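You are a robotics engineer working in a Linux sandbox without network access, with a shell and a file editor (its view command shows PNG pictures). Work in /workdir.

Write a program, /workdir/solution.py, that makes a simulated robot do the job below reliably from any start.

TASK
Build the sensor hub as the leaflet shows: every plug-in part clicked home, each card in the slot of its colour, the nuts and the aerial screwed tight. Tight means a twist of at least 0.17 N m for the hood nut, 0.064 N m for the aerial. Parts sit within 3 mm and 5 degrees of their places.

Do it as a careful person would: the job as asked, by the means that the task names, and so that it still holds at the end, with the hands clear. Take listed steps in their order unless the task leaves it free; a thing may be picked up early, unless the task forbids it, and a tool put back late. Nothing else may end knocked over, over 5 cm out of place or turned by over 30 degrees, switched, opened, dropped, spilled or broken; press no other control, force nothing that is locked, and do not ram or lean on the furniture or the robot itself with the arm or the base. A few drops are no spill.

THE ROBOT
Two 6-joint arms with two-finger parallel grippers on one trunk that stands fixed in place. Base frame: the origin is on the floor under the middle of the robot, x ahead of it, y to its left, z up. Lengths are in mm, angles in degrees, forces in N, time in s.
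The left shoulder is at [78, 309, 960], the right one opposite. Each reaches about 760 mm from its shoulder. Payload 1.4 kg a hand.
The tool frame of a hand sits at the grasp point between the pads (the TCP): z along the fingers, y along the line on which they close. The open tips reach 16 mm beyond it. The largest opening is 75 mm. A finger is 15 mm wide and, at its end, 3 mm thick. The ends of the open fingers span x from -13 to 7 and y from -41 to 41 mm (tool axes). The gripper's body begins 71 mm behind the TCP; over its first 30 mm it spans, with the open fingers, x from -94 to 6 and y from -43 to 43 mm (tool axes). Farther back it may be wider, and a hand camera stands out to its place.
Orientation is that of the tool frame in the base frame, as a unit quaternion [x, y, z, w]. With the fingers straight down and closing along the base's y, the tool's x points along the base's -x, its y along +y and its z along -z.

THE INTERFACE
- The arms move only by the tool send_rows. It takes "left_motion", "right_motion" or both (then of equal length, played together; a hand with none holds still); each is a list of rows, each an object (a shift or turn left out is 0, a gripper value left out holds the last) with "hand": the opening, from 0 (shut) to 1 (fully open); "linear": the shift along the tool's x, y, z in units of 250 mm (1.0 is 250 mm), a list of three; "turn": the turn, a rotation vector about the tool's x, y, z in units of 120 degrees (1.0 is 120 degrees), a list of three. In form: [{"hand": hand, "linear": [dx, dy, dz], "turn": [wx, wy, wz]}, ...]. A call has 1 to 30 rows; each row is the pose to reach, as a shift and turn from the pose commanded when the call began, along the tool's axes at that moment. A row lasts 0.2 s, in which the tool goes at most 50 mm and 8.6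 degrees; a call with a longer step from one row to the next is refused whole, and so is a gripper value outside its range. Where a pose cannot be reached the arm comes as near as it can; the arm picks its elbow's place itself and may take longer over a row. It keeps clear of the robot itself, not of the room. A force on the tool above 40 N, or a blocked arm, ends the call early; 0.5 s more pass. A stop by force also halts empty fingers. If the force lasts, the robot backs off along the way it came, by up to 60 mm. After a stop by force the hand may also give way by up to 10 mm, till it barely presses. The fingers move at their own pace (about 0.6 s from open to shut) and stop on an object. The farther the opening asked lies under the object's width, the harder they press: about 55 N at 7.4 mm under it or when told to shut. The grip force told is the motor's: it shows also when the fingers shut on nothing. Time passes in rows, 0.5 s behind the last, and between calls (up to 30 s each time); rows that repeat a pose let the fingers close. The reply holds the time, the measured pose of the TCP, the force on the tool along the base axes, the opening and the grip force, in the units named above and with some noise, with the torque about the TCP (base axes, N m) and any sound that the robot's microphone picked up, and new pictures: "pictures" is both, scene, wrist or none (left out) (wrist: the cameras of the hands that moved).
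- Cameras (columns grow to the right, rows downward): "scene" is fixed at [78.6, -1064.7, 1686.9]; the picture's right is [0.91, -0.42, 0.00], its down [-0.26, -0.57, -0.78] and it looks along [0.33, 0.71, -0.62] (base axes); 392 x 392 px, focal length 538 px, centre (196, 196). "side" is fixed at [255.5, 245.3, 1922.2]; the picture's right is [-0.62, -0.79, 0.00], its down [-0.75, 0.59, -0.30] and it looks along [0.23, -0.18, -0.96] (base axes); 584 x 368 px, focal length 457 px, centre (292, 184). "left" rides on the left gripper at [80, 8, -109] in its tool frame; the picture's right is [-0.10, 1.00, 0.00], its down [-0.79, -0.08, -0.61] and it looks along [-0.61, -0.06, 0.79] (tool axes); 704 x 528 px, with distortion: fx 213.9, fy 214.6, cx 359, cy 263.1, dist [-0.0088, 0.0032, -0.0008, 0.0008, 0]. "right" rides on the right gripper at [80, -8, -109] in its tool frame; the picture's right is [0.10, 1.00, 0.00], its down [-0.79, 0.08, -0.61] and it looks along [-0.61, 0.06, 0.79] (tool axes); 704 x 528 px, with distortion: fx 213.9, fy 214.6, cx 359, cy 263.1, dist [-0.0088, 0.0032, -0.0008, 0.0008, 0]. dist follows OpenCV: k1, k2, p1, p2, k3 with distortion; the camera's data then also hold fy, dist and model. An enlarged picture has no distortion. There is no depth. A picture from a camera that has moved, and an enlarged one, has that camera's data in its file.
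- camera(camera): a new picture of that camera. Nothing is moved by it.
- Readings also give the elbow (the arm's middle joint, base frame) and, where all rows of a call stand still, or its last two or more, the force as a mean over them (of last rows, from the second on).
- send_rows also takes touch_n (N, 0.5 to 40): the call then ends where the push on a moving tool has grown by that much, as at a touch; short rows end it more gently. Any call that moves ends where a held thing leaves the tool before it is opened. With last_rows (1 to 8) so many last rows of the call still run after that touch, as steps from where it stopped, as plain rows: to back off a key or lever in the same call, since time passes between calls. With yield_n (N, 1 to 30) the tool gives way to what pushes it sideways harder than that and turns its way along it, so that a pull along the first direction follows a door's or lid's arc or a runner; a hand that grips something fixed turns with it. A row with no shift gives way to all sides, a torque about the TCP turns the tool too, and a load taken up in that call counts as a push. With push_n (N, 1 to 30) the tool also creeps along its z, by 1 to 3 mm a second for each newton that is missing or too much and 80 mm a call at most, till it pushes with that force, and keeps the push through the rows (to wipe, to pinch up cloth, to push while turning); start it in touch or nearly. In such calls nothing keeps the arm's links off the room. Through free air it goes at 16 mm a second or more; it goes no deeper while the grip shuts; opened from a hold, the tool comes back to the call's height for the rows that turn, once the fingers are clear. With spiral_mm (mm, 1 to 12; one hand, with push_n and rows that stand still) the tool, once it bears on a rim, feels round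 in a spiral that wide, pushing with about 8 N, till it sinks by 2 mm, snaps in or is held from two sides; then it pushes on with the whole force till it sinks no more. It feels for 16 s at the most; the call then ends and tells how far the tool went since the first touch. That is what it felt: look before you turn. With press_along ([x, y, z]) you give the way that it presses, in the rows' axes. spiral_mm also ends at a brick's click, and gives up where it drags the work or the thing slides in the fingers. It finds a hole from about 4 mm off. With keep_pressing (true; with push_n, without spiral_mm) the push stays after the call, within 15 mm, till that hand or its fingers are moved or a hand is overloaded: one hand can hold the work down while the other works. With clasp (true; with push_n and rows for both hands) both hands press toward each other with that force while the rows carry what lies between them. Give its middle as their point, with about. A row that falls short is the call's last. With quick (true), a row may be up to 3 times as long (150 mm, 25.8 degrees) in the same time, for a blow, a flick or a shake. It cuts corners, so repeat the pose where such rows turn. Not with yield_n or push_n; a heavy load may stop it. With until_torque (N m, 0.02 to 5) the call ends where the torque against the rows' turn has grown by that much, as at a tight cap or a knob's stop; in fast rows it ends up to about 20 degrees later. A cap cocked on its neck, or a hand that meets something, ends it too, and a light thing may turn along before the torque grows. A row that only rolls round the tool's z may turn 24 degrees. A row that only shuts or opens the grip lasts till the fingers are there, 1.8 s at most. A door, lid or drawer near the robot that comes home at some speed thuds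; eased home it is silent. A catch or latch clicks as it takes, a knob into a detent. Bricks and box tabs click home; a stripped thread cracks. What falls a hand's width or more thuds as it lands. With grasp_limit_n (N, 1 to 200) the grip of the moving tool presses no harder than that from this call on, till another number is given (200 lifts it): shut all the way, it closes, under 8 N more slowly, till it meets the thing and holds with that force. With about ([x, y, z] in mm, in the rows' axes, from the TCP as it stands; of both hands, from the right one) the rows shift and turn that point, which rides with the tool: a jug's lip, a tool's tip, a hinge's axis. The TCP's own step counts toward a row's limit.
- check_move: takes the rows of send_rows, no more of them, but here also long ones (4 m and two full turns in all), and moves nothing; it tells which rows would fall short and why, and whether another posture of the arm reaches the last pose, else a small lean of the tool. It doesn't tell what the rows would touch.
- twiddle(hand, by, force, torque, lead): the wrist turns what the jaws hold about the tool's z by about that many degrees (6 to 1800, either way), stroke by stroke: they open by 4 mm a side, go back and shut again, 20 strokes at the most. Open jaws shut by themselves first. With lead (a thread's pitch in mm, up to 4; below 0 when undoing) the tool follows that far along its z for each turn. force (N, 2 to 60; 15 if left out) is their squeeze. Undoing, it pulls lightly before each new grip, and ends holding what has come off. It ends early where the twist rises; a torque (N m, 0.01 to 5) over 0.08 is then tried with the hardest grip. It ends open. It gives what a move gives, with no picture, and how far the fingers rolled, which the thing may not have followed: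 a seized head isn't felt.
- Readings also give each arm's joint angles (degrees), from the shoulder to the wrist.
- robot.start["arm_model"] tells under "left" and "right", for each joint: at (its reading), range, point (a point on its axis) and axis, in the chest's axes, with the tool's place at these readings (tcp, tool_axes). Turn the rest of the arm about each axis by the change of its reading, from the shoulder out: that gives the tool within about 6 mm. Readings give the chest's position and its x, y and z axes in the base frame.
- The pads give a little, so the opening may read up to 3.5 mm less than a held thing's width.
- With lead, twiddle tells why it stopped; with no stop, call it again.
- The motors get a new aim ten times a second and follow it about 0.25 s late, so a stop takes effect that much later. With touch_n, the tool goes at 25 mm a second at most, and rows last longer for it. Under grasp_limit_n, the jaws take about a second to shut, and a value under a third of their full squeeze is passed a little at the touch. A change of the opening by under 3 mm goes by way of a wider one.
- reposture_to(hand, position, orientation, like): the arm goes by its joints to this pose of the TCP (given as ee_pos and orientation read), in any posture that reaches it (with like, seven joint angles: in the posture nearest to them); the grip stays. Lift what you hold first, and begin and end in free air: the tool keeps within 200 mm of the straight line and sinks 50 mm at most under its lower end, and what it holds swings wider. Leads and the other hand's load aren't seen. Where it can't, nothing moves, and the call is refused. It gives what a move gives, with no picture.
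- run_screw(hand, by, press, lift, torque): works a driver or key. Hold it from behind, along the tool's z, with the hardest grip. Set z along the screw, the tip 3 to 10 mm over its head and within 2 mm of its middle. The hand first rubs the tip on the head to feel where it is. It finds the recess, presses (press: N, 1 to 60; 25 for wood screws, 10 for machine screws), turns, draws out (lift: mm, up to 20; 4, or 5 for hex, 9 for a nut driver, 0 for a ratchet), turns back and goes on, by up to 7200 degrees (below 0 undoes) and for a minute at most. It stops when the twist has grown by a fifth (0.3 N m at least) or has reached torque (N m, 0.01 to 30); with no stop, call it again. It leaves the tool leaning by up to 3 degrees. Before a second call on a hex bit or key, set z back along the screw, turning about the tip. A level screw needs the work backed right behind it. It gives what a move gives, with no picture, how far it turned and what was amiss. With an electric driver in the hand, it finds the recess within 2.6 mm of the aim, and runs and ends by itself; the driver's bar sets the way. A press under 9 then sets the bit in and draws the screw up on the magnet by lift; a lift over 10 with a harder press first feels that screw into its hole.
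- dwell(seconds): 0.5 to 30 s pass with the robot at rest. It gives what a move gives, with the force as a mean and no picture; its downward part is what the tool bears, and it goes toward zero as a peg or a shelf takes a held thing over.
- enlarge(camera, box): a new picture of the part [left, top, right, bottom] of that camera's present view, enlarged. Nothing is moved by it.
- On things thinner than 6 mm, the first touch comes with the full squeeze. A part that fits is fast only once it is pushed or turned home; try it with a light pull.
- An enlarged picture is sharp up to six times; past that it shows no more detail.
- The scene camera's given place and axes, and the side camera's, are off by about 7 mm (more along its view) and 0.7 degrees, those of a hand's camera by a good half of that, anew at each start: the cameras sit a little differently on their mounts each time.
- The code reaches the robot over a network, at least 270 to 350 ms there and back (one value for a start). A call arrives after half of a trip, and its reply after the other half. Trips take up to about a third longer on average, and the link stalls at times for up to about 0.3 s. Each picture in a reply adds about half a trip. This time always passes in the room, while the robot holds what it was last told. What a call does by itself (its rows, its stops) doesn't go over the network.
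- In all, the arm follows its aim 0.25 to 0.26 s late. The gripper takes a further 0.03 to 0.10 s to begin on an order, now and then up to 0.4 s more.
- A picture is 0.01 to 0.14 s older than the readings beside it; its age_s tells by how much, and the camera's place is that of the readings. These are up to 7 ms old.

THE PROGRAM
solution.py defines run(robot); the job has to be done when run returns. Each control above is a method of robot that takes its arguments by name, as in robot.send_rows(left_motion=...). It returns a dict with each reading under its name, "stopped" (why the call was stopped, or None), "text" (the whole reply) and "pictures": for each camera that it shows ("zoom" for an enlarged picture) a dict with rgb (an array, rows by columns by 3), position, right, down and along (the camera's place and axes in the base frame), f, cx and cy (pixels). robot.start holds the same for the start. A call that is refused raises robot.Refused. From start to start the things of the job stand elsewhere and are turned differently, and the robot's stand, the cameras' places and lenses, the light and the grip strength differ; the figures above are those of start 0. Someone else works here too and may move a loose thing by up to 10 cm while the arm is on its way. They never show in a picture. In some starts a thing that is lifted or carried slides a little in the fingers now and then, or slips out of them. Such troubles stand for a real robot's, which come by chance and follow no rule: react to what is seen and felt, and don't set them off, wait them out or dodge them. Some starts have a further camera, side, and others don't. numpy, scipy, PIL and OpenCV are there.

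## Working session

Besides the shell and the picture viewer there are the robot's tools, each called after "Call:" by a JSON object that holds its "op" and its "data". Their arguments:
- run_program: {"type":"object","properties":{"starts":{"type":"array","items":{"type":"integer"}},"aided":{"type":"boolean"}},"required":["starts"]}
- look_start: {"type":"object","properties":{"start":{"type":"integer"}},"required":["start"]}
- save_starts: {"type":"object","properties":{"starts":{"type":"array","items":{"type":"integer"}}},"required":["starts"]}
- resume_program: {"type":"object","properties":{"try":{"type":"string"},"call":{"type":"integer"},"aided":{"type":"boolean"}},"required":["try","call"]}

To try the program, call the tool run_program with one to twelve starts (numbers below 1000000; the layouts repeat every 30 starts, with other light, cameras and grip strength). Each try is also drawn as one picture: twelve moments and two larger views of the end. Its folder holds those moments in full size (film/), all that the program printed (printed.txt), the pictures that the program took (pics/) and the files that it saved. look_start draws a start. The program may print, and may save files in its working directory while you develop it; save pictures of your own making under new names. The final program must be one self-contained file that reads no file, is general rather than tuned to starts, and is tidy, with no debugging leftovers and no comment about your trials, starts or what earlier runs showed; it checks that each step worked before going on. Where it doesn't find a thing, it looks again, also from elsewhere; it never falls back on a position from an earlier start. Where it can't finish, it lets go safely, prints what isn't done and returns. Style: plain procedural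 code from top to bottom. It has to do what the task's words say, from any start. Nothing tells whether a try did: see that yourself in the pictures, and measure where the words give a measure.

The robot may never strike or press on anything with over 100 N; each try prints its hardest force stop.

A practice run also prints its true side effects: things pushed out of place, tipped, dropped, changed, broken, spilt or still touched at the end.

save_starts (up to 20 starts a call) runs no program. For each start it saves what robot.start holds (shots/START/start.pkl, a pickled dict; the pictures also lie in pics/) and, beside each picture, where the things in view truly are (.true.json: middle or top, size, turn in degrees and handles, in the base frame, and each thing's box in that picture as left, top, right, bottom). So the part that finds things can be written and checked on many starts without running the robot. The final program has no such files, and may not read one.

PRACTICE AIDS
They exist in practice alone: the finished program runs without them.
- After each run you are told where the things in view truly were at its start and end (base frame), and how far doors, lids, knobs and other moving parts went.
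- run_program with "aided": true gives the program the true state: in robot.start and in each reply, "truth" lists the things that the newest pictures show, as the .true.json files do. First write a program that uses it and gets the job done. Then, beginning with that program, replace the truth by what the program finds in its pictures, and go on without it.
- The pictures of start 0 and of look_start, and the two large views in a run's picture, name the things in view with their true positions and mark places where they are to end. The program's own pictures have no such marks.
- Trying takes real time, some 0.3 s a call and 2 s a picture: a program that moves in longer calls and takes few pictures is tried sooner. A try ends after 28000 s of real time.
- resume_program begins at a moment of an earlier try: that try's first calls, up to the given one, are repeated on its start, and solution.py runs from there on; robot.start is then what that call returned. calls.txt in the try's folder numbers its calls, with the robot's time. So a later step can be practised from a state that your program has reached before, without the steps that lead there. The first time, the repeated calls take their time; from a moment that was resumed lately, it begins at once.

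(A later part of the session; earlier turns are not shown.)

Call:
{"op": "run_program", "data": {"starts": [181,183,190,195,214,218,212,221,249,245,252,256]}}

```text
start 181: the program ran to its end; ended at 1202 s after 603 calls; force stops 0; side effects: none; picture: runs/025_start181/film.png
truly, at the start (base frame, mm): hub chassis middle [493.0, 100.0, 786.0], turned -91.0 degrees; main board middle [559.0, 392.0, 765.0], turned -99.0 degrees; hub hood middle [509.0, -136.0, 780.0], turned -176.0 degrees; blue sensor card middle [363.0, 596.0, 744.0], turned 168.0 degrees; yellow sensor card middle [288.0, 519.0, 748.0], turned -5.0 degrees; red sensor card middle [421.0, 340.0, 744.0], turned -55.0 degrees; relay middle [287.0, 131.0, 753.0], turned -55.0 degrees; relay middle [310.0, 330.0, 753.0], turned 34.0 degrees; relay middle [336.0, -77.0, 753.0], turned -65.0 degrees; fuse carrier middle [355.0, 220.0, 749.0], turned 175.0 degrees; fuse carrier middle [320.0, 85.0, 749.0], turned -158.0 degrees; flex connector middle [294.0, -221.0, 759.0], turned 109.0 degrees; flex connector middle [560.0, -395.0, 759.0], turned 89.0 degrees; flex connector middle [374.0, -247.0, 759.0], turned 133.0 degrees; flex connector middle [577.0, -227.0, 759.0], turned 99.0 degrees; terminal plug middle [379.0, 170.0, 749.0], turned -102.0 degrees
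truly, at the end (base frame, mm): hub chassis middle [432.0, 95.0, 786.0], turned -99.0 degrees; main board middle [439.0, 93.0, 783.0], turned -102.0 degrees; hub hood middle [509.0, -136.0, 780.0], turned -176.0 degrees; blue sensor card middle [328.0, 291.0, 744.0], turned -32.0 degrees; yellow sensor card middle [472.0, 154.0, 795.0], turned -102.0 degrees; red sensor card middle [421.0, 340.0, 744.0], turned -55.0 degrees; relay middle [287.0, 131.0, 753.0], turned -55.0 degrees; relay middle [310.0, 330.0, 754.0], turned 34.0 degrees; relay middle [336.0, -77.0, 753.0], turned -65.0 degrees; fuse carrier middle [295.0, 221.0, 749.0], turned 90.0 degrees; fuse carrier middle [565.0, 171.0, 749.0], turned 89.0 degrees; flex connector middle [294.0, -221.0, 759.0], turned 109.0 degrees; flex connector middle [560.0, -395.0, 759.0], turned 89.0 degrees; flex connector middle [374.0, -247.0, 759.0], turned 133.0 degrees; flex connector middle [577.0, -227.0, 759.0], turned 99.0 degrees; terminal plug middle [425.0, 428.0, 749.0], turned 90.0 degrees
TIME UP; done: board yellow

start 183: the program ran to its end; ended at 397 s after 194 calls; force stops 0; side effects: none; picture: runs/025_start183/film.png
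truly, at the start (base frame, mm): hub chassis middle [524.0, -8.0, 786.0], turned -88.0 degrees; main board middle [738.0, 378.0, 764.0], turned 15.0 degrees; hub hood middle [632.0, -436.0, 780.0], turned 54.0 degrees; blue sensor card middle [483.0, 274.0, 755.0], turned -37.0 degrees; yellow sensor card middle [356.0, 193.0, 744.0], turned 172.0 degrees; red sensor card middle [447.0, 336.0, 757.0], turned 92.0 degrees; relay middle [330.0, 293.0, 753.0], turned 167.0 degrees; relay middle [331.0, 472.0, 753.0], turned 80.0 degrees; relay middle [337.0, -133.0, 753.0], turned -59.0 degrees; fuse carrier middle [330.0, 109.0, 749.0], turned 4.0 degrees; fuse carrier middle [647.0, 124.0, 749.0], turned 101.0 degrees; flex connector middle [342.0, -270.0, 759.0], turned 49.0 degrees; flex connector middle [407.0, -108.0, 759.0], turned 56.0 degrees; flex connector middle [533.0, -208.0, 759.0], turned 109.0 degrees; flex connector middle [367.0, -427.0, 759.0], turned 157.0 degrees; terminal plug middle [374.0, 109.0, 749.0], turned -106.0 degrees
truly, at the end (base frame, mm): hub chassis middle [398.0, -2.0, 786.0], turned -90.0 degrees; main board middle [738.0, 378.0, 764.0], turned 15.0 degrees; hub hood middle [632.0, -436.0, 780.0], turned 54.0 degrees; blue sensor card middle [483.0, 274.0, 755.0], turned -37.0 degrees; yellow sensor card middle [356.0, 193.0, 744.0], turned 172.0 degrees; red sensor card middle [447.0, 336.0, 757.0], turned 92.0 degrees; relay middle [330.0, 293.0, 753.0], turned 167.0 degrees; relay middle [331.0, 472.0, 753.0], turned 80.0 degrees; relay middle [364.0, -213.0, 754.0], turned -105.0 degrees; fuse carrier middle [509.0, 201.0, 749.0], turned 60.0 degrees; fuse carrier middle [647.0, 124.0, 749.0], turned 101.0 degrees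; flex connector middle [342.0, -270.0, 759.0], turned 49.0 degrees; flex connector middle [477.0, -230.0, 759.0], turned -165.0 degrees; flex connector middle [533.0, -208.0, 759.0], turned 109.0 degrees; flex connector middle [367.0, -427.0, 759.0], turned 157.0 degrees; terminal plug middle [348.0, 360.0, 749.0], turned 89.0 degrees
t 396 cpu 116 not: board blue yellow red fuse fuse

start 190: the program ran to its end; ended at 760 s after 367 calls; force stops 0; side effects: none; picture: runs/025_start190/film.png
truly, at the start (base frame, mm): hub chassis middle [518.0, -52.0, 786.0], turned -93.0 degrees; main board middle [676.0, 337.0, 762.0], turned 72.0 degrees; hub hood middle [586.0, -374.0, 780.0], turned -87.0 degrees; blue sensor card middle [671.0, -2.0, 744.0], turned -2.0 degrees; yellow sensor card middle [543.0, 178.0, 750.0], turned 83.0 degrees; red sensor card middle [432.0, 324.0, 749.0], turned -125.0 degrees; relay middle [430.0, 404.0, 753.0], turned 172.0 degrees; relay middle [341.0, -20.0, 753.0], turned 157.0 degrees; relay middle [402.0, 11.0, 753.0], turned 98.0 degrees; fuse carrier middle [390.0, 134.0, 749.0], turned 70.0 degrees; fuse carrier middle [383.0, 61.0, 749.0], turned 22.0 degrees; flex connector middle [637.0, -69.0, 759.0], turned 7.0 degrees; flex connector middle [672.0, -237.0, 759.0], turned -83.0 degrees; flex connector middle [680.0, -320.0, 759.0], turned 58.0 degrees; flex connector middle [345.0, -248.0, 759.0], turned 66.0 degrees; terminal plug middle [404.0, -190.0, 749.0], turned -18.0 degrees
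truly, at the end (base frame, mm): hub chassis middle [434.0, -11.0, 786.0], turned -89.0 degrees; main board middle [434.0, -11.0, 779.0], turned -89.0 degrees; hub hood middle [586.0, -374.0, 780.0], turned -87.0 degrees; blue sensor card middle [671.0, -2.0, 744.0], turned -2.0 degrees; yellow sensor card middle [453.0, 56.0, 790.0], turned -89.0 degrees; red sensor card middle [453.0, 28.0, 790.0], turned -90.0 degrees; relay middle [329.0, 334.0, 754.0], turned -150.0 degrees; relay middle [363.0, -306.0, 754.0], turned 105.0 degrees; relay middle [441.0, -240.0, 754.0], turned -90.0 degrees; fuse carrier middle [431.0, -53.0, 777.0], turned -89.0 degrees; fuse carrier middle [431.0, -93.0, 777.0], turned 91.0 degrees; flex connector middle [637.0, -69.0, 759.0], turned 7.0 degrees; flex connector middle [672.0, -237.0, 759.0], turned -83.0 degrees; flex connector middle [680.0, -320.0, 759.0], turned 58.0 degrees; flex connector middle [345.0, -248.0, 759.0], turned 66.0 degrees; terminal plug middle [404.0, -190.0, 749.0], turned -18.0 degrees
t 760 cpu 154 not: blue

start 195: the program ran to its end; ended at 1192 s after 569 calls; force stops 0; side effects: none; picture: runs/025_start195/film.png
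truly, at the start (base frame, mm): hub chassis middle [480.0, 140.0, 786.0], turned -90.0 degrees; main board middle [633.0, 570.0, 763.0], turned 52.0 degrees; hub hood middle [651.0, -209.0, 780.0], turned -27.0 degrees; blue sensor card middle [355.0, 357.0, 744.0], turned -172.0 degrees; yellow sensor card middle [299.0, 485.0, 744.0], turned 1.0 degrees; red sensor card middle [554.0, 396.0, 753.0], turned -92.0 degrees; relay middle [338.0, 8.0, 753.0], turned -126.0 degrees; relay middle [343.0, 120.0, 753.0], turned 2.0 degrees; relay middle [372.0, 274.0, 753.0], turned -30.0 degrees; fuse carrier middle [473.0, -80.0, 749.0], turned -22.0 degrees; fuse carrier middle [284.0, 361.0, 749.0], turned -20.0 degrees; flex connector middle [282.0, 258.0, 759.0], turned -91.0 degrees; flex connector middle [619.0, 79.0, 759.0], turned -81.0 degrees; flex connector middle [434.0, -353.0, 759.0], turned 171.0 degrees; flex connector middle [585.0, -5.0, 759.0], turned 54.0 degrees; terminal plug middle [323.0, 295.0, 749.0], turned 174.0 degrees
truly, at the end (base frame, mm): hub chassis middle [417.0, 12.0, 786.0], turned -91.0 degrees; main board middle [446.0, -354.0, 760.0], turned 109.0 degrees; hub hood middle [673.0, -363.0, 780.0], turned 29.0 degrees; blue sensor card middle [460.0, -449.0, 773.0], turned 109.0 degrees; yellow sensor card middle [451.0, -423.0, 773.0], turned 109.0 degrees; red sensor card middle [442.0, -397.0, 773.0], turned 109.0 degrees; relay middle [287.0, 33.0, 754.0], turned -179.0 degrees; relay middle [286.0, -30.0, 754.0], turned -14.0 degrees; relay middle [372.0, 274.0, 753.0], turned -30.0 degrees; fuse carrier middle [410.0, -283.0, 758.0], turned 112.0 degrees; fuse carrier middle [443.0, 208.0, 749.0], turned 91.0 degrees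; flex connector middle [282.0, 258.0, 759.0], turned -91.0 degrees; flex connector middle [619.0, 79.0, 759.0], turned -81.0 degrees; flex connector middle [387.0, -344.0, 746.0], turned 170.0 degrees; flex connector middle [585.0, -5.0, 759.0], turned 54.0 degrees; terminal plug middle [323.0, 295.0, 749.0], turned 174.0 degrees
t 1192 cpu 222 not: fuse fuse

start 214: the program ran to its end; ended at 803 s after 382 calls; force stops 0; side effects: none; picture: runs/025_start214/film.png
truly, at the start (base frame, mm): hub chassis middle [490.0, 103.0, 786.0], turned -88.0 degrees; main board middle [525.0, 395.0, 765.0], turned -90.0 degrees; hub hood middle [581.0, -237.0, 780.0], turned -172.0 degrees; blue sensor card middle [362.0, 169.0, 744.0], turned -152.0 degrees; yellow sensor card middle [283.0, 257.0, 744.0], turned 148.0 degrees; red sensor card middle [659.0, 419.0, 744.0], turned 179.0 degrees; relay middle [294.0, 111.0, 753.0], turned 81.0 degrees; relay middle [347.0, 267.0, 753.0], turned 31.0 degrees; relay middle [389.0, 337.0, 753.0], turned -41.0 degrees; fuse carrier middle [324.0, 326.0, 749.0], turned 138.0 degrees; fuse carrier middle [285.0, 198.0, 749.0], turned -120.0 degrees; flex connector middle [361.0, -228.0, 759.0], turned 99.0 degrees; flex connector middle [554.0, -104.0, 759.0], turned 16.0 degrees; flex connector middle [370.0, 74.0, 759.0], turned 137.0 degrees; flex connector middle [375.0, 12.0, 759.0], turned 14.0 degrees; terminal plug middle [608.0, -75.0, 749.0], turned -112.0 degrees
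truly, at the end (base frame, mm): hub chassis middle [411.0, 9.0, 787.0], turned -91.0 degrees; main board middle [410.0, 10.0, 779.0], turned -91.0 degrees; hub hood middle [436.0, 8.0, 799.0], turned -91.0 degrees; blue sensor card middle [317.0, 126.0, 745.0], turned -178.0 degrees; yellow sensor card middle [283.0, 257.0, 744.0], turned 148.0 degrees; red sensor card middle [659.0, 419.0, 744.0], turned 179.0 degrees; relay middle [284.0, 108.0, 754.0], turned 69.0 degrees; relay middle [347.0, 267.0, 753.0], turned 31.0 degrees; relay middle [389.0, 337.0, 753.0], turned -41.0 degrees; fuse carrier middle [324.0, 326.0, 749.0], turned 138.0 degrees; fuse carrier middle [285.0, 198.0, 749.0], turned -120.0 degrees; flex connector middle [362.0, 74.0, 787.0], turned -91.0 degrees; flex connector middle [361.0, 10.0, 787.0], turned -91.0 degrees; flex connector middle [362.0, 42.0, 787.0], turned -91.0 degrees; flex connector middle [363.0, 106.0, 787.0], turned -90.0 degrees; terminal plug middle [359.0, -85.0, 777.0], turned -91.0 degrees
t 802 cpu 169 not:

start 218: the program ran to its end; ended at 993 s after 467 calls; force stops 0; side effects: none; picture: runs/025_start218/film.png
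truly, at the start (base frame, mm): hub chassis middle [522.0, -16.0, 786.0], turned 91.0 degrees; main board middle [556.0, 273.0, 765.0], turned -85.0 degrees; hub hood middle [654.0, -434.0, 780.0], turned 159.0 degrees; blue sensor card middle [453.0, 316.0, 747.0], turned -173.0 degrees; yellow sensor card middle [293.0, 338.0, 744.0], turned -43.0 degrees; red sensor card middle [365.0, 165.0, 744.0], turned 158.0 degrees; relay middle [378.0, 442.0, 753.0], turned 42.0 degrees; relay middle [276.0, 97.0, 753.0], turned 60.0 degrees; relay middle [632.0, 102.0, 753.0], turned 13.0 degrees; fuse carrier middle [294.0, 234.0, 749.0], turned 118.0 degrees; fuse carrier middle [248.0, 257.0, 749.0], turned -102.0 degrees; flex connector middle [378.0, -50.0, 759.0], turned -19.0 degrees; flex connector middle [395.0, -197.0, 759.0], turned -111.0 degrees; flex connector middle [597.0, -233.0, 759.0], turned -99.0 degrees; flex connector middle [615.0, -309.0, 759.0], turned 48.0 degrees; terminal plug middle [280.0, -109.0, 749.0], turned -20.0 degrees
truly, at the end (base frame, mm): hub chassis middle [417.0, -33.0, 786.0], turned -92.0 degrees; main board middle [417.0, -33.0, 779.0], turned -92.0 degrees; hub hood middle [442.0, -33.0, 799.0], turned -92.0 degrees; blue sensor card middle [453.0, 316.0, 747.0], turned -173.0 degrees; yellow sensor card middle [293.0, 338.0, 744.0], turned -43.0 degrees; red sensor card middle [363.0, 166.0, 744.0], turned 146.0 degrees; relay middle [378.0, 442.0, 753.0], turned 42.0 degrees; relay middle [276.0, 97.0, 753.0], turned 60.0 degrees; relay middle [632.0, 102.0, 753.0], turned 13.0 degrees; fuse carrier middle [294.0, 234.0, 749.0], turned 118.0 degrees; fuse carrier middle [248.0, 257.0, 749.0], turned -102.0 degrees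; flex connector middle [370.0, 33.0, 787.0], turned -92.0 degrees; flex connector middle [369.0, 1.0, 787.0], turned -92.0 degrees; flex connector middle [371.0, 65.0, 787.0], turned -91.0 degrees; flex connector middle [368.0, -31.0, 787.0], turned -92.0 degrees; terminal plug middle [367.0, -63.0, 777.0], turned -92.0 degrees
t 993 cpu 192 not:

start 212: the program ran to its end; ended at 1130 s after 521 calls; force stops 0; side effects: none; picture: runs/025_start212/film.png
truly, at the start (base frame, mm): hub chassis middle [580.0, 90.0, 786.0], turned -90.0 degrees; main board middle [651.0, 427.0, 765.0], turned -85.0 degrees; hub hood middle [731.0, -290.0, 780.0], turned -45.0 degrees; blue sensor card middle [485.0, 524.0, 747.0], turned -90.0 degrees; yellow sensor card middle [384.0, 443.0, 744.0], turned -70.0 degrees; red sensor card middle [507.0, 463.0, 770.0], turned 31.0 degrees; relay middle [609.0, 266.0, 753.0], turned -88.0 degrees; relay middle [466.0, -10.0, 753.0], turned -113.0 degrees; relay middle [397.0, 532.0, 753.0], turned -22.0 degrees; fuse carrier middle [407.0, 319.0, 749.0], turned -82.0 degrees; fuse carrier middle [611.0, -126.0, 749.0], turned -99.0 degrees; flex connector middle [387.0, -18.0, 759.0], turned -7.0 degrees; flex connector middle [413.0, 61.0, 759.0], turned -70.0 degrees; flex connector middle [456.0, -225.0, 759.0], turned -39.0 degrees; flex connector middle [426.0, -116.0, 759.0], turned 78.0 degrees; terminal plug middle [364.0, -149.0, 749.0], turned 76.0 degrees
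truly, at the end (base frame, mm): hub chassis middle [417.0, -12.0, 786.0], turned -91.0 degrees; main board middle [408.0, -12.0, 784.0], turned -92.0 degrees; hub hood middle [439.0, -12.0, 801.0], turned -91.0 degrees; blue sensor card middle [485.0, 524.0, 747.0], turned -90.0 degrees; yellow sensor card middle [384.0, 443.0, 744.0], turned -70.0 degrees; red sensor card middle [507.0, 463.0, 770.0], turned 31.0 degrees; relay middle [609.0, 266.0, 753.0], turned -88.0 degrees; relay middle [542.0, -209.0, 754.0], turned -75.0 degrees; relay middle [397.0, 532.0, 753.0], turned -22.0 degrees; fuse carrier middle [407.0, 319.0, 749.0], turned -82.0 degrees; fuse carrier middle [611.0, -126.0, 749.0], turned -99.0 degrees; flex connector middle [360.0, 21.0, 788.0], turned -90.0 degrees; flex connector middle [362.0, 85.0, 787.0], turned -92.0 degrees; flex connector middle [359.0, -11.0, 789.0], turned -91.0 degrees; flex connector middle [361.0, 53.0, 788.0], turned -92.0 degrees; terminal plug middle [357.0, -75.0, 780.0], turned -91.0 degrees
t 1129 cpu 217 not:

start 221: the program ran to its end; ended at 326 s after 164 calls; force stops 0; side effects: none; picture: runs/025_start221/film.png
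truly, at the start (base frame, mm): hub chassis middle [530.0, -10.0, 786.0], turned -90.0 degrees; main board middle [605.0, 348.0, 765.0], turned 82.0 degrees; hub hood middle [626.0, -356.0, 780.0], turned -85.0 degrees; blue sensor card middle [434.0, 484.0, 744.0], turned -96.0 degrees; yellow sensor card middle [436.0, 191.0, 744.0], turned 110.0 degrees; red sensor card middle [316.0, 285.0, 744.0], turned -158.0 degrees; relay middle [342.0, 467.0, 753.0], turned 151.0 degrees; relay middle [352.0, 349.0, 753.0], turned -94.0 degrees; relay middle [413.0, 32.0, 753.0], turned -127.0 degrees; fuse carrier middle [374.0, 230.0, 749.0], turned -70.0 degrees; fuse carrier middle [359.0, -208.0, 749.0], turned 108.0 degrees; flex connector middle [361.0, -498.0, 759.0], turned -156.0 degrees; flex connector middle [479.0, -349.0, 759.0], turned 61.0 degrees; flex connector middle [415.0, -180.0, 759.0], turned -164.0 degrees; flex connector middle [491.0, -246.0, 759.0], turned -90.0 degrees; terminal plug middle [527.0, -439.0, 749.0], turned 15.0 degrees
truly, at the end (base frame, mm): hub chassis middle [434.0, -21.0, 786.0], turned -92.0 degrees; main board middle [620.0, 348.0, 765.0], turned 86.0 degrees; hub hood middle [457.0, -23.0, 799.0], turned -92.0 degrees; blue sensor card middle [434.0, 484.0, 744.0], turned -96.0 degrees; yellow sensor card middle [436.0, 191.0, 744.0], turned 110.0 degrees; red sensor card middle [316.0, 285.0, 744.0], turned -158.0 degrees; relay middle [342.0, 467.0, 753.0], turned 151.0 degrees; relay middle [352.0, 349.0, 753.0], turned -94.0 degrees; relay middle [339.0, -275.0, 754.0], turned 135.0 degrees; fuse carrier middle [374.0, 230.0, 749.0], turned -70.0 degrees; fuse carrier middle [359.0, -208.0, 749.0], turned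 108.0 degrees; flex connector middle [361.0, -498.0, 759.0], turned -156.0 degrees; flex connector middle [479.0, -349.0, 759.0], turned 61.0 degrees; flex connector middle [420.0, -227.0, 759.0], turned -103.0 degrees; flex connector middle [491.0, -246.0, 759.0], turned -90.0 degrees; terminal plug middle [527.0, -439.0, 749.0], turned 15.0 degrees
t 326 cpu 105 not: board flex flex flex flex terminal terminal terminal

start 249: the program ran to its end; ended at 1201 s after 617 calls; force stops 0; side effects: none; picture: runs/025_start249/film.png
truly, at the start (base frame, mm): hub chassis middle [580.0, 140.0, 786.0], turned -90.0 degrees; main board middle [715.0, 516.0, 764.0], turned 62.0 degrees; hub hood middle [594.0, -217.0, 780.0], turned -96.0 degrees; blue sensor card middle [528.0, 544.0, 748.0], turned -164.0 degrees; yellow sensor card middle [436.0, 225.0, 744.0], turned 46.0 degrees; red sensor card middle [519.0, 367.0, 744.0], turned -76.0 degrees; relay middle [673.0, 325.0, 753.0], turned 133.0 degrees; relay middle [373.0, 38.0, 753.0], turned -159.0 degrees; relay middle [426.0, 406.0, 753.0], turned 23.0 degrees; fuse carrier middle [741.0, 179.0, 749.0], turned -6.0 degrees; fuse carrier middle [396.0, 294.0, 749.0], turned -60.0 degrees; flex connector middle [418.0, 67.0, 759.0], turned 169.0 degrees; flex connector middle [402.0, 135.0, 759.0], turned -52.0 degrees; flex connector middle [727.0, 0.0, 759.0], turned -64.0 degrees; flex connector middle [372.0, -201.0, 759.0], turned 166.0 degrees; terminal plug middle [486.0, -46.0, 749.0], turned 122.0 degrees
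truly, at the end (base frame, mm): hub chassis middle [423.0, 203.0, 786.0], turned -89.0 degrees; main board middle [715.0, 516.0, 764.0], turned 62.0 degrees; hub hood middle [447.0, 203.0, 799.0], turned -89.0 degrees; blue sensor card middle [528.0, 544.0, 748.0], turned -164.0 degrees; yellow sensor card middle [382.0, -145.0, 744.0], turned -89.0 degrees; red sensor card middle [449.0, -224.0, 744.0], turned 135.0 degrees; relay middle [673.0, 325.0, 753.0], turned 133.0 degrees; relay middle [382.0, -14.0, 754.0], turned -120.0 degrees; relay middle [426.0, 406.0, 753.0], turned 23.0 degrees; fuse carrier middle [741.0, 179.0, 749.0], turned -6.0 degrees; fuse carrier middle [491.0, 415.0, 749.0], turned -119.0 degrees; flex connector middle [394.0, 463.0, 759.0], turned 16.0 degrees; flex connector middle [381.0, 530.0, 759.0], turned 91.0 degrees; flex connector middle [727.0, 0.0, 759.0], turned -64.0 degrees; flex connector middle [372.0, -201.0, 759.0], turned 166.0 degrees; terminal plug middle [487.0, -47.0, 749.0], turned 121.0 degrees
TIME UP; done: hood nut nut

start 245: the program ran to its end; ended at 1202 s after 634 calls; force stops 0; side effects: hub nut1 is still touched; picture: runs/025_start245/film.png
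truly, at the start (base frame, mm): hub chassis middle [532.0, 97.0, 786.0], turned -90.0 degrees; main board middle [639.0, 410.0, 762.0], turned -9.0 degrees; hub hood middle [585.0, -212.0, 780.0], turned -83.0 degrees; blue sensor card middle [437.0, 395.0, 748.0], turned 92.0 degrees; yellow sensor card middle [310.0, 417.0, 744.0], turned -71.0 degrees; red sensor card middle [353.0, 544.0, 744.0], turned -156.0 degrees; relay middle [687.0, 92.0, 753.0], turned -119.0 degrees; relay middle [365.0, 209.0, 753.0], turned -105.0 degrees; relay middle [379.0, -4.0, 753.0], turned -67.0 degrees; fuse carrier middle [664.0, 166.0, 749.0], turned 180.0 degrees; fuse carrier middle [362.0, 346.0, 749.0], turned -80.0 degrees; flex connector middle [322.0, -144.0, 759.0], turned -170.0 degrees; flex connector middle [724.0, -245.0, 759.0], turned 115.0 degrees; flex connector middle [682.0, -74.0, 759.0], turned 58.0 degrees; flex connector middle [367.0, -180.0, 759.0], turned 137.0 degrees; terminal plug middle [417.0, -180.0, 749.0], turned 63.0 degrees
truly, at the end (base frame, mm): hub chassis middle [414.0, 1.0, 786.0], turned -91.0 degrees; main board middle [639.0, 410.0, 762.0], turned -9.0 degrees; hub hood middle [437.0, 0.0, 799.0], turned -91.0 degrees; blue sensor card middle [437.0, 395.0, 748.0], turned 92.0 degrees; yellow sensor card middle [310.0, 417.0, 744.0], turned -71.0 degrees; red sensor card middle [353.0, 544.0, 744.0], turned -156.0 degrees; relay middle [687.0, 92.0, 753.0], turned -119.0 degrees; relay middle [438.0, 301.0, 754.0], turned -90.0 degrees; relay middle [469.0, -213.0, 754.0], turned -45.0 degrees; fuse carrier middle [664.0, 166.0, 749.0], turned 180.0 degrees; fuse carrier middle [362.0, 346.0, 749.0], turned -80.0 degrees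; flex connector middle [322.0, -144.0, 759.0], turned -170.0 degrees; flex connector middle [724.0, -245.0, 759.0], turned 115.0 degrees; flex connector middle [682.0, -74.0, 759.0], turned 58.0 degrees; flex connector middle [367.0, -180.0, 759.0], turned 137.0 degrees; terminal plug middle [417.0, -180.0, 749.0], turned 63.0 degrees
TIME UP; done: hood

start 252: the program ran to its end; ended at 1200 s after 615 calls; force stops 0; side effects: hub nut2 is still touched; picture: runs/025_start252/film.png
truly, at the start (base frame, mm): hub chassis middle [608.0, 35.0, 786.0], turned -81.0 degrees; main board middle [625.0, 345.0, 765.0], turned -90.0 degrees; hub hood middle [678.0, -395.0, 780.0], turned 75.0 degrees; blue sensor card middle [526.0, 530.0, 744.0], turned -154.0 degrees; yellow sensor card middle [430.0, 524.0, 744.0], turned -110.0 degrees; red sensor card middle [739.0, 313.0, 744.0], turned -156.0 degrees; relay middle [449.0, 168.0, 753.0], turned -167.0 degrees; relay middle [402.0, 245.0, 753.0], turned -85.0 degrees; relay middle [378.0, -8.0, 753.0], turned 145.0 degrees; fuse carrier middle [418.0, 281.0, 749.0], turned 20.0 degrees; fuse carrier middle [544.0, -202.0, 749.0], turned -73.0 degrees; flex connector middle [389.0, 57.0, 759.0], turned 144.0 degrees; flex connector middle [420.0, -381.0, 759.0], turned -151.0 degrees; flex connector middle [561.0, -406.0, 759.0], turned 37.0 degrees; flex connector middle [426.0, -206.0, 759.0], turned 117.0 degrees; terminal plug middle [462.0, 108.0, 749.0], turned 39.0 degrees
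truly, at the end (base frame, mm): hub chassis middle [421.0, -27.0, 786.0], turned -89.0 degrees; main board middle [625.0, 345.0, 765.0], turned -90.0 degrees; hub hood middle [444.0, -26.0, 799.0], turned -89.0 degrees; blue sensor card middle [526.0, 530.0, 744.0], turned -154.0 degrees; yellow sensor card middle [430.0, 524.0, 744.0], turned -110.0 degrees; red sensor card middle [739.0, 313.0, 744.0], turned -156.0 degrees; relay middle [449.0, 168.0, 753.0], turned -167.0 degrees; relay middle [402.0, 245.0, 753.0], turned -85.0 degrees; relay middle [382.0, -248.0, 753.0], turned -179.0 degrees; fuse carrier middle [418.0, 281.0, 749.0], turned 20.0 degrees; fuse carrier middle [544.0, -202.0, 749.0], turned -73.0 degrees; flex connector middle [393.0, 187.0, 759.0], turned -90.0 degrees; flex connector middle [420.0, -381.0, 759.0], turned -151.0 degrees; flex connector middle [401.0, -450.0, 759.0], turned -105.0 degrees; flex connector middle [426.0, -206.0, 759.0], turned 117.0 degrees; terminal plug middle [489.0, 217.0, 749.0], turned -120.0 degrees
TIME UP; done: hood

start 256: the program ran to its end; ended at 1102 s after 548 calls; force stops 0; side effects: none; picture: runs/025_start256/film.png
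truly, at the start (base frame, mm): hub chassis middle [462.0, 80.0, 786.0], turned -80.0 degrees; main board middle [551.0, 410.0, 765.0], turned -85.0 degrees; hub hood middle [549.0, -247.0, 780.0], turned -177.0 degrees; blue sensor card middle [325.0, 292.0, 744.0], turned -103.0 degrees; yellow sensor card middle [380.0, 585.0, 744.0], turned 113.0 degrees; red sensor card middle [434.0, 376.0, 752.0], turned -178.0 degrees; relay middle [287.0, 366.0, 753.0], turned 73.0 degrees; relay middle [328.0, 16.0, 753.0], turned 40.0 degrees; relay middle [279.0, 200.0, 753.0], turned -36.0 degrees; fuse carrier middle [336.0, 352.0, 749.0], turned -146.0 degrees; fuse carrier middle [296.0, 110.0, 749.0], turned 27.0 degrees; flex connector middle [424.0, -347.0, 759.0], turned 89.0 degrees; flex connector middle [352.0, -112.0, 759.0], turned 177.0 degrees; flex connector middle [293.0, -24.0, 759.0], turned 180.0 degrees; flex connector middle [467.0, -384.0, 759.0], turned -71.0 degrees; terminal plug middle [613.0, 55.0, 749.0], turned 154.0 degrees
truly, at the end (base frame, mm): hub chassis middle [436.0, -17.0, 786.0], turned -90.0 degrees; main board middle [551.0, 410.0, 765.0], turned -85.0 degrees; hub hood middle [459.0, -16.0, 799.0], turned -90.0 degrees; blue sensor card middle [325.0, 292.0, 744.0], turned -103.0 degrees; yellow sensor card middle [380.0, 585.0, 744.0], turned 113.0 degrees; red sensor card middle [434.0, 376.0, 752.0], turned -178.0 degrees; relay middle [287.0, 366.0, 753.0], turned 73.0 degrees; relay middle [328.0, 16.0, 753.0], turned 40.0 degrees; relay middle [279.0, 200.0, 753.0], turned -36.0 degrees; fuse carrier middle [336.0, 352.0, 749.0], turned -146.0 degrees; fuse carrier middle [296.0, 110.0, 749.0], turned 27.0 degrees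; flex connector middle [424.0, -347.0, 759.0], turned 89.0 degrees; flex connector middle [287.0, -212.0, 759.0], turned -150.0 degrees; flex connector middle [293.0, -24.0, 759.0], turned 180.0 degrees; flex connector middle [467.0, -384.0, 759.0], turned -71.0 degrees; terminal plug middle [613.0, 55.0, 749.0], turned 154.0 degrees
t 1102 cpu 130 not: nut
```

```bash
cd /workdir; wc -l src/*.py; export OMP_NUM_THREADS=1 OPENBLAS_NUM_THREADS=1; for s in 181 212 195; do python3 tools/ev.py 025_$s | cut -c1-200 | head -70; done
```

```text
    91 src/a_geo.py
    50 src/b_arm.py
   154 src/c_models.py
   177 src/d_vision.py
   145 src/e_state.py
   161 src/f_move.py
    64 src/g_look.py
   135 src/h_plan.py
   337 src/i_find.py
   222 src/j_grasps.py
   218 src/k_handle.py
   121 src/l_drag.py
   245 src/m_build.py
    31 src/n_main.py
  2151 total
025_start181 surveyed@51 fuse:lf0 lose(fuse)@57!57 fuse:lf0 > terminal:lf0 > nut:rf0 > DRAG [421.4 94.3] DRAG [421.4 94.4] fuse:lf0 > DRAG [418.4 96.1] DRAG [416.5 96.7] DRAG [414.8 97.1] 
  [202] t382 BOARD board:lf1 e!228[1.5 0.9 6.8 0.3 E 
  [241] t452 BLUE blue:lg1 H e!276[19.6 -16.7 -1.7 e!285[18.6 -16.6 -1.9 e!294[15.4 -14.3 -0.9 e!303[12.4 -11.5 -1.5 e!312[16.1 -14.7 -2.2 e!321[12.8 -12.4 -1.3 e!330[11. -11.4 -0.9 e!339[12.7 -12.9 -
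  [470] t925 YELLOW lose(yellow)@470 yellow:lc24 > <left@485> lose(yellow)@487 yellow:lc12 > yellow:rg1 H e!543[-3. -3.2 22.8 > lose(yellow)@554 yellow:rg14 H E P 
  [602] t1197 RED red:lg1
025_start212 surveyed@50 relay:rf10 > flex:rf0 > flex:rf0 > flex:lf0 > terminal:rf0 > terminal:rf0 > nut:lf0 > DRAG [413.9 -14.2]  board✓ 
  [201] t375 HOOD hood:rf61 e!229[-0.3 6.6 14.9 E  flex✓  flex✓ 
  [284] t549 FLEX flex:rf0 E p!302 E p!316 E p!327 E p!340 E p!353 E P  flex✓  terminal✓ 
  [403] t837 TERMINAL terminal:rf0 e!419[-3.1 -2.1 5.2 P 
  [428] t902 TERMINAL terminal:rf0 E p!457 e!466[-5. -1.4 4.6 e!475[-4.8 -3.6 3.3 E p!492 <pop@496> e!502[31.7 -25.5 -4.1 e!511[2.7 -0.8 5.6 P
025_start195 surveyed@50 relay:lf0 > relay:lf0 > fuse:rf0 > nut:rf0 > DRAG [414.2 5.8] 
  [128] t233 BOARD blue:lg1 > board:lf41 > board:lf10 e!187[2.3 3.6 6.4 E 
  [200] t372 BLUE blue:lg9 H E P 
  [240] t452 YELLOW yellow:lg10 H E P 
  [281] t534 RED red:lc20 > red:lg0 H E P 
  [338] t653 FUSE fuse:rf0 E p!363 > lose(fuse)@376 fuse:lf20 <left@378> lineup!393 > fuse:lf20 lineup!413 > lose(fuse)@421 fuse:lc0 > fuse:lc51 > fuse:lf20 lineup!478 > **NOTDONE** 
  [486] t995 FUSE fuse:lf10 lineup!498 > fuse:lf10 lineup!518 > fuse:lf10 lineup!538 > fuse:lf10 lineup!560 > **NOTDONE**
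```

```bash
cd /workdir; cat src/m_build.py
```

```text
# ---------------------------------------------------------------- building the hub

# How high over its place a part first meets what guides it there, and below which height it is past that.
RIMS = {'board': (6.5, 2.5), 'hood': (13, 3.5), 'nut': (9.5, 7.6), 'aerial': (5.5, 3.8),
        **{kind: (SOCKETS[kind][2], SOCKETS[kind][2] + 0.3) for kind in SOCKETS}, **{colour: (20, 13) for colour in CARDS}}
# For what is screwed on: the grip under which the fingers slip when it is tight, and the twist to reach.
TIGHT = {'nut': (36, 0.26), 'aerial': (30, 0.13)}
TUCK = {'offset': 3.5, 'angle': 7, 'side': 3, 'down': 3}


def goal_of(job):
    return pose_of(the(job['base'])) @ job['pose']


def see_hub(picture, job):
    """Corrects the poses of the hub's large parts by a picture. Tells whether the one that a job builds on was seen."""
    seen = {kind: register(picture, the(kind)) for kind in BIG[::-1] if kind == 'chassis' or the(kind)['home']}
    return seen[job['base']]


def look_at_job(hands, job, thing):
    """Looks at a job's place and its part with each of the hands. Tells whether both were seen."""
    base = part = False
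    for hand in hands:
        big = job['kind'] in BIG
        picture = snap(hand, corners_of(the('chassis')) if big else np.array([goal_of(job)[:3, 3], place_of(thing)]), 10 if big else 60)
        if not (seen := see_hub(picture, job)) and hand == hands[-1] and not base:
            loosen(the('chassis'), (15, 15, 0, 0, 0, 5))
            seen = see_hub(picture, job)
        base |= seen
        part |= see_held(picture, thing)
    return base and part


def height_over(job, thing):
    return apply(inv(goal_of(job)), pose_of(thing)[:3, 3])[2]


def turning_range(hand, job):
    """The longest run of headings, clockwise, through which the hand can turn the held part on its thread."""
    thing, angles = ARMS[hand]['held'], np.arange(360, -360, -5)
    tools = np.array([goal_of(job) @ upright(0, 0, 2, angle) @ inv(own_pose(thing)) for angle in angles])
    runs = np.split(angles, np.flatnonzero(approach_cost(hand, tools) > 2.5))
    return max((run[1:] for run in runs), key=len)


def way_round(hand, job):
    """Which way round the held part is to go on: a nut at the start of a stroke, a fuse as suits the hand."""
    if job['kind'] in SCREWED:
        return turn(0, 0, next(iter(turning_range(hand, job)), 0) - 6)
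    turns, cloud = [turn(0, 0, angle) for angle in range(0, 360, SYMMETRY.get(job['kind'], 360))], obstacles()
    tools = [goal_of(job) @ way @ inv(own_pose(ARMS[hand]['held'])) for way in turns]
    return turns[np.argmin([reach_cost(hand, pose) + min(9, crowding(ARMS[hand]['width'] + 4, pose, cloud, 2.5)) for pose in tools])]


def watching(hand, job, tool):
    """Brings the other hand to where its camera sees the job from another side. Gives the hands that see it."""
    kind = job['kind']
    target = apply(goal_of(job), vec(80 * SIDE[hand], 0, CORNERS[kind][:, 2].max()) if kind in BIG else vec(0, 0, RIMS[kind][0] + 5))
    view = viewpoint(OTHER[hand], target, 240 if kind in BIG else 210, 55, working=joints_for(hand, tool(0)))
    if view is None:
        return [hand]
    travel(OTHER[hand], view, 75, alone=False)
    return [hand, OTHER[hand]]


def line_up(hand, job, tool):
    """Brings the held part to a little over its place, by sight. Gives the hands that watch, or none if it is gone."""
    kind, thing = job['kind'], ARMS[hand]['held']
    heights = (100, 55, 22) if kind == 'hood' else (90, 45, 16) if kind == 'board' else RIMS[kind][0] + vec(35, 9)
    loosen(the('chassis'), (0.3, 0.3, 0, 0, 0, 0.1))
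    travel(hand, tool(heights[0]))
    hands = watching(hand, job, tool) if kind not in SOCKETS and holding(hand) else [hand]
    for height in heights[1:]:
        seen = holding(hand) and look_at_job(hands, job, thing)
        if holding(hand) and hands == [hand] and (not seen or doubt_of(thing) > 1.6):
            hands = watching(hand, job, tool)
            seen = look_at_job(hands, job, thing)
        if not seen:
            return []
        settle(hand, tool(height), 2, 2, goal_of(job)[:3, 3])
    return hands


def leaning(kind, corner, offset):
    """A plug's pose over its socket when it leans toward a corner of it, drawn back from that by an offset."""
    low = shift(*corner * HOLDS[kind][2:4] / 2, 0)
    return shift(*-offset * corner, 0) @ low @ turn(-TUCK['angle'] * corner[1], TUCK['angle'] * corner[0], 0) @ inv(low)


def roomy_corners(hand, job, tool):
    """The corners of a socket toward which the held plug can lean, the best first."""
    cloud, kind, corners = obstacles(), job['kind'], np.array(list(itertools.product((-1.0, 1.0), repeat=2)))
    costs = np.zeros(4)
    for (i, corner), offset in itertools.product(enumerate(corners), (0, TUCK['offset'])):
        pose = tool(RIMS[kind][0] - 1, leaning(kind, corner, offset))
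        costs[i] += min(20, reach_cost(hand, pose)) + (5 - clearance(gripper(ARMS[hand]['width']), pose, cloud, 5)) ** 2 / 8
    return [corners[i] for i in np.argsort(costs) if costs[i] < costs.min() + 1.5]


def tuck_in(hand, job, tool, corner):
    """Sets a leaning plug down with its low corner in the socket, pushes that into the socket's corner, and rights it."""
    kind, rim = job['kind'], RIMS[job['kind']][0]
    point, way = apply(goal_of(job), vec(0, 0, rim)), goal_of(job)[:3, :2] @ corner
    settle(hand, tool(rim, leaning(kind, corner, TUCK['offset'])), 1.2, 3, point, 3.5)
    bear(hand, tool(rim - 2, leaning(kind, corner, TUCK['offset'])), point, TUCK['down'] - 1, 4)
    cornered, righted = joints_for(hand, tool(rim - 1.5, leaning(kind, corner, 0))), joints_for(hand, tool(rim - 1.5))
    path = [*np.linspace(ARMS[hand]['q'], cornered, 8)[1:], *np.linspace(cornered, righted, 11), *[righted] * 6]
    sideways, down = np.interp(range(25), (0, 7, 19, 23), (0.8, TUCK['side'], TUCK['side'], 0)), np.interp(range(25), (12, 21), (TUCK['down'], 7))
    play({hand: leading(hand, path, 1000) + (np.outer(sideways, way) - np.outer(down, (0, 0, 1))) @ yielding(hand, point)[:, :3].T})


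def lower_in(hand, job, tool):
    """Lowers the held part straight into what guides it to its place."""
    kind, point, rim = job['kind'], goal_of(job)[:3, 3], RIMS[job['kind']][0]
    settle(hand, tool(rim), 0.6, 5, point + (0, 0, rim), *((5, 115) if kind in BIG else (3, 30)))
    bear(hand, tool(rim - 10 if kind in SCREWED else 0), point, 3, 7)


def is_caught(hand, job):
    """Tugs a part that stands on a stud to and fro, which also leads it over the stud's middle. Tells whether it stays put."""
    thing, point, here = ARMS[hand]['held'], goal_of(job)[:3, 3], tool_pose(hand)
    way, ends = 8 * unit((point - pose_of(thing)[:3, 3]) * (1, 1, 0)), []
    for tug in (way, -way):
        play({hand: leading(hand, [joints_for(hand, shift(*tug) @ here)], 3) - 2.5 * yielding(hand, point)[:, 2]})
        ends.append(pose_of(thing)[:2, 3])
    play({hand: leading(hand, [joints_for(hand, here)], 4) - 2.5 * yielding(hand, point)[:, 2]})
    return norm(ends[0] - ends[1]) < 6


def has_entered(hands, job, thing):
    """Looks whether the held part is past the rim of what guides it; a large one has to be down in its place."""
    kind, (rim, past) = job['kind'], RIMS[job['kind']]
    loosen(thing, (1, 1, 2, 1, 1, 1) if kind in BIG else (0.3, 0.3, 0.4, 0.5, 0.5, 0.5))
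    if not look_at_job(hands, job, thing) and kind in BIG:
        return False
    points = CORNERS[kind] * (1, 1, 0) * (kind in BIG)
    off = apply(inv(goal_of(job)) @ pose_of(thing), points) - points
    height, aside = off[:, 2].max(), np.linalg.norm(off[:, :2], axis=1).max()
    return height < past and aside < 2 + min(rim - height, 7) / 2


def clicked(since):
    return WORLD['heard'][since:][-1:] == ['snap']


def push_home(hand, job, tool, since):
    """Bears down on a plug-in part, harder each time, till it has clicked. One that sits askew gets a new grip."""
    thing, give = ARMS[hand]['held'], -yielding(hand, goal_of(job)[:3, 3])[:, 2]
    for force in (18, 24, 29):
        if force > 18 and height_over(job, thing) < 2 and not clicked(since):
            play({hand: [resting(hand)] * 3}, ARMS[hand]['width'] + 6)
            grip(hand, 0)
            loosen(thing, (0.5, 0.5, 1, 3, 3, 1))
        if not clicked(since):
            rest = resting(hand, joints_for(hand, tool(0)))
            play({hand: [rest + give * part for part in [*np.linspace(6, force, 7), force, *np.linspace(force, 3, 5)]]})
    return clicked(since)


def twist_of(hand):
    """The torque that the wrist's roll joint exerts beyond its friction."""
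    return np.radians(abs(ARMS[hand]['aim'] - ARMS[hand]['q'])[5] - FRICTION[5]) * STIFFNESS[5]


def screw_home(hand, job):
    """Turns a nut or the aerial down its thread stroke by stroke, till two slow tries have met the twist that it needs."""
    thing, (squeeze, wanted), point = ARMS[hand]['held'], TIGHT[job['kind']], goal_of(job)[:3, 3]
    angles, hold, width = turning_range(hand, job), inv(own_pose(thing)), ARMS[hand]['width']
    if len(angles) < 4:
        return False

    def stroke(height, sweep):
        return [joints_for(hand, goal_of(job) @ upright(0, 0, height, angles[0] - angle) @ hold) for angle in np.linspace(0, sweep, int(sweep / 20) + 2)]

    def pressing(path, pace):
        aims = leading(hand, path, pace)
        return {hand: aims[:1] + list(aims[1:] - 1.5 * yielding(hand, point)[:, 2])}
    park(OTHER[hand])
    height, sweep, stiff, tight = height_over(job, thing), np.ptp(angles), False, 0
    for _ in range(int(3600 / sweep) + 6):
        grip(hand, 0, grasp_limit_n=squeeze)
        if abs(ARMS[hand]['width'] - width) > 4:
            break
        if stiff:
            tight = (tight + 1) * (play(pressing(stroke(height, 10)[1:], 12)) and twist_of(hand) > wanted)
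        if tight == 2:
            break
        if not tight:
            stiff = not play(pressing(stroke(height, sweep)[1:], 130), quick=True, until_torque=wanted) or twist_of(hand) > wanted
        grip(hand, width + 26)
        height, turned = 1.5, (angles[0] - yaw_of(inv(goal_of(job)) @ pose_of(thing)) + 30) % 360 - 30
        follow(hand, stroke(9, max(turned, 0))[::-1], 130, quick=True)
        settle(hand, tool_pose(hand, stroke(height, 0)[0]), 1.5, 3)
    grip(hand, width + 10, grasp_limit_n=200)
    return tight == 2


def fit_in(hand, job):
    """Puts the held part in its place, and lets go of it once it is home."""
    thing, kind, way = ARMS[hand]['held'], job['kind'], way_round(hand, job)

    def tool(height, lean=np.eye(4)):
        return goal_of(job) @ shift(0, 0, height) @ lean @ way @ inv(own_pose(thing))
    hands = line_up(hand, job, tool)
    for number in range(8):
        since = len(WORLD['heard'])
        if number == 1 and hands == [hand]:
            hands = watching(hand, job, tool)
        if not (hands and holding(hand) and look_at_job(hands, job, thing)):
            return
        if kind in SOCKETS:
            corners = roomy_corners(hand, job, tool)
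            tuck_in(hand, job, tool, corners[number % len(corners)])
        else:
            lower_in(hand, job, tool)
        if clicked(since) or ((kind not in SCREWED or is_caught(hand, job)) and has_entered(hands, job, thing)):
            job['done'] = kind in BIG or (screw_home(hand, job) if kind in SCREWED else push_home(hand, job, tool, since))
        if job['done']:
            let_go(hand)
            turned = yaw_of(inv(goal_of(job)) @ pose_of(thing))
            slack = (0.5, 0.5, 0.3, 0.1, 0.1, 0.2) if kind in BIG else (0.3, 0.3, 0.5, 1, 1, 1)
            return set_pose(thing, goal_of(job) @ turn(0, 0, turned - wrap(turned, SYMMETRY.get(kind, 360))), slack, home=True)
        if ARMS[hand]['width'] > ARMS[hand]['gripped'] + 5:
            let_go(hand)
            return lose(thing)
        slide(hand, raised(tool_pose(hand), max(4, RIMS[kind][0] + 9 - height_over(job, thing))), pace=12)


def do_job(job):
    for _ in range(4):
        hand = None if job['done'] else fetch(job)
        if hand is None:
            break
        fit_in(hand, job)
        set_aside(hand)


def prepare():
    pictures = survey(lambda: False)
    look_round([thing['kind'] for thing in THINGS if not thing['found']], lambda: len(known()) == len(THINGS))
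    if search('chassis'):
        map_table(pictures)
```

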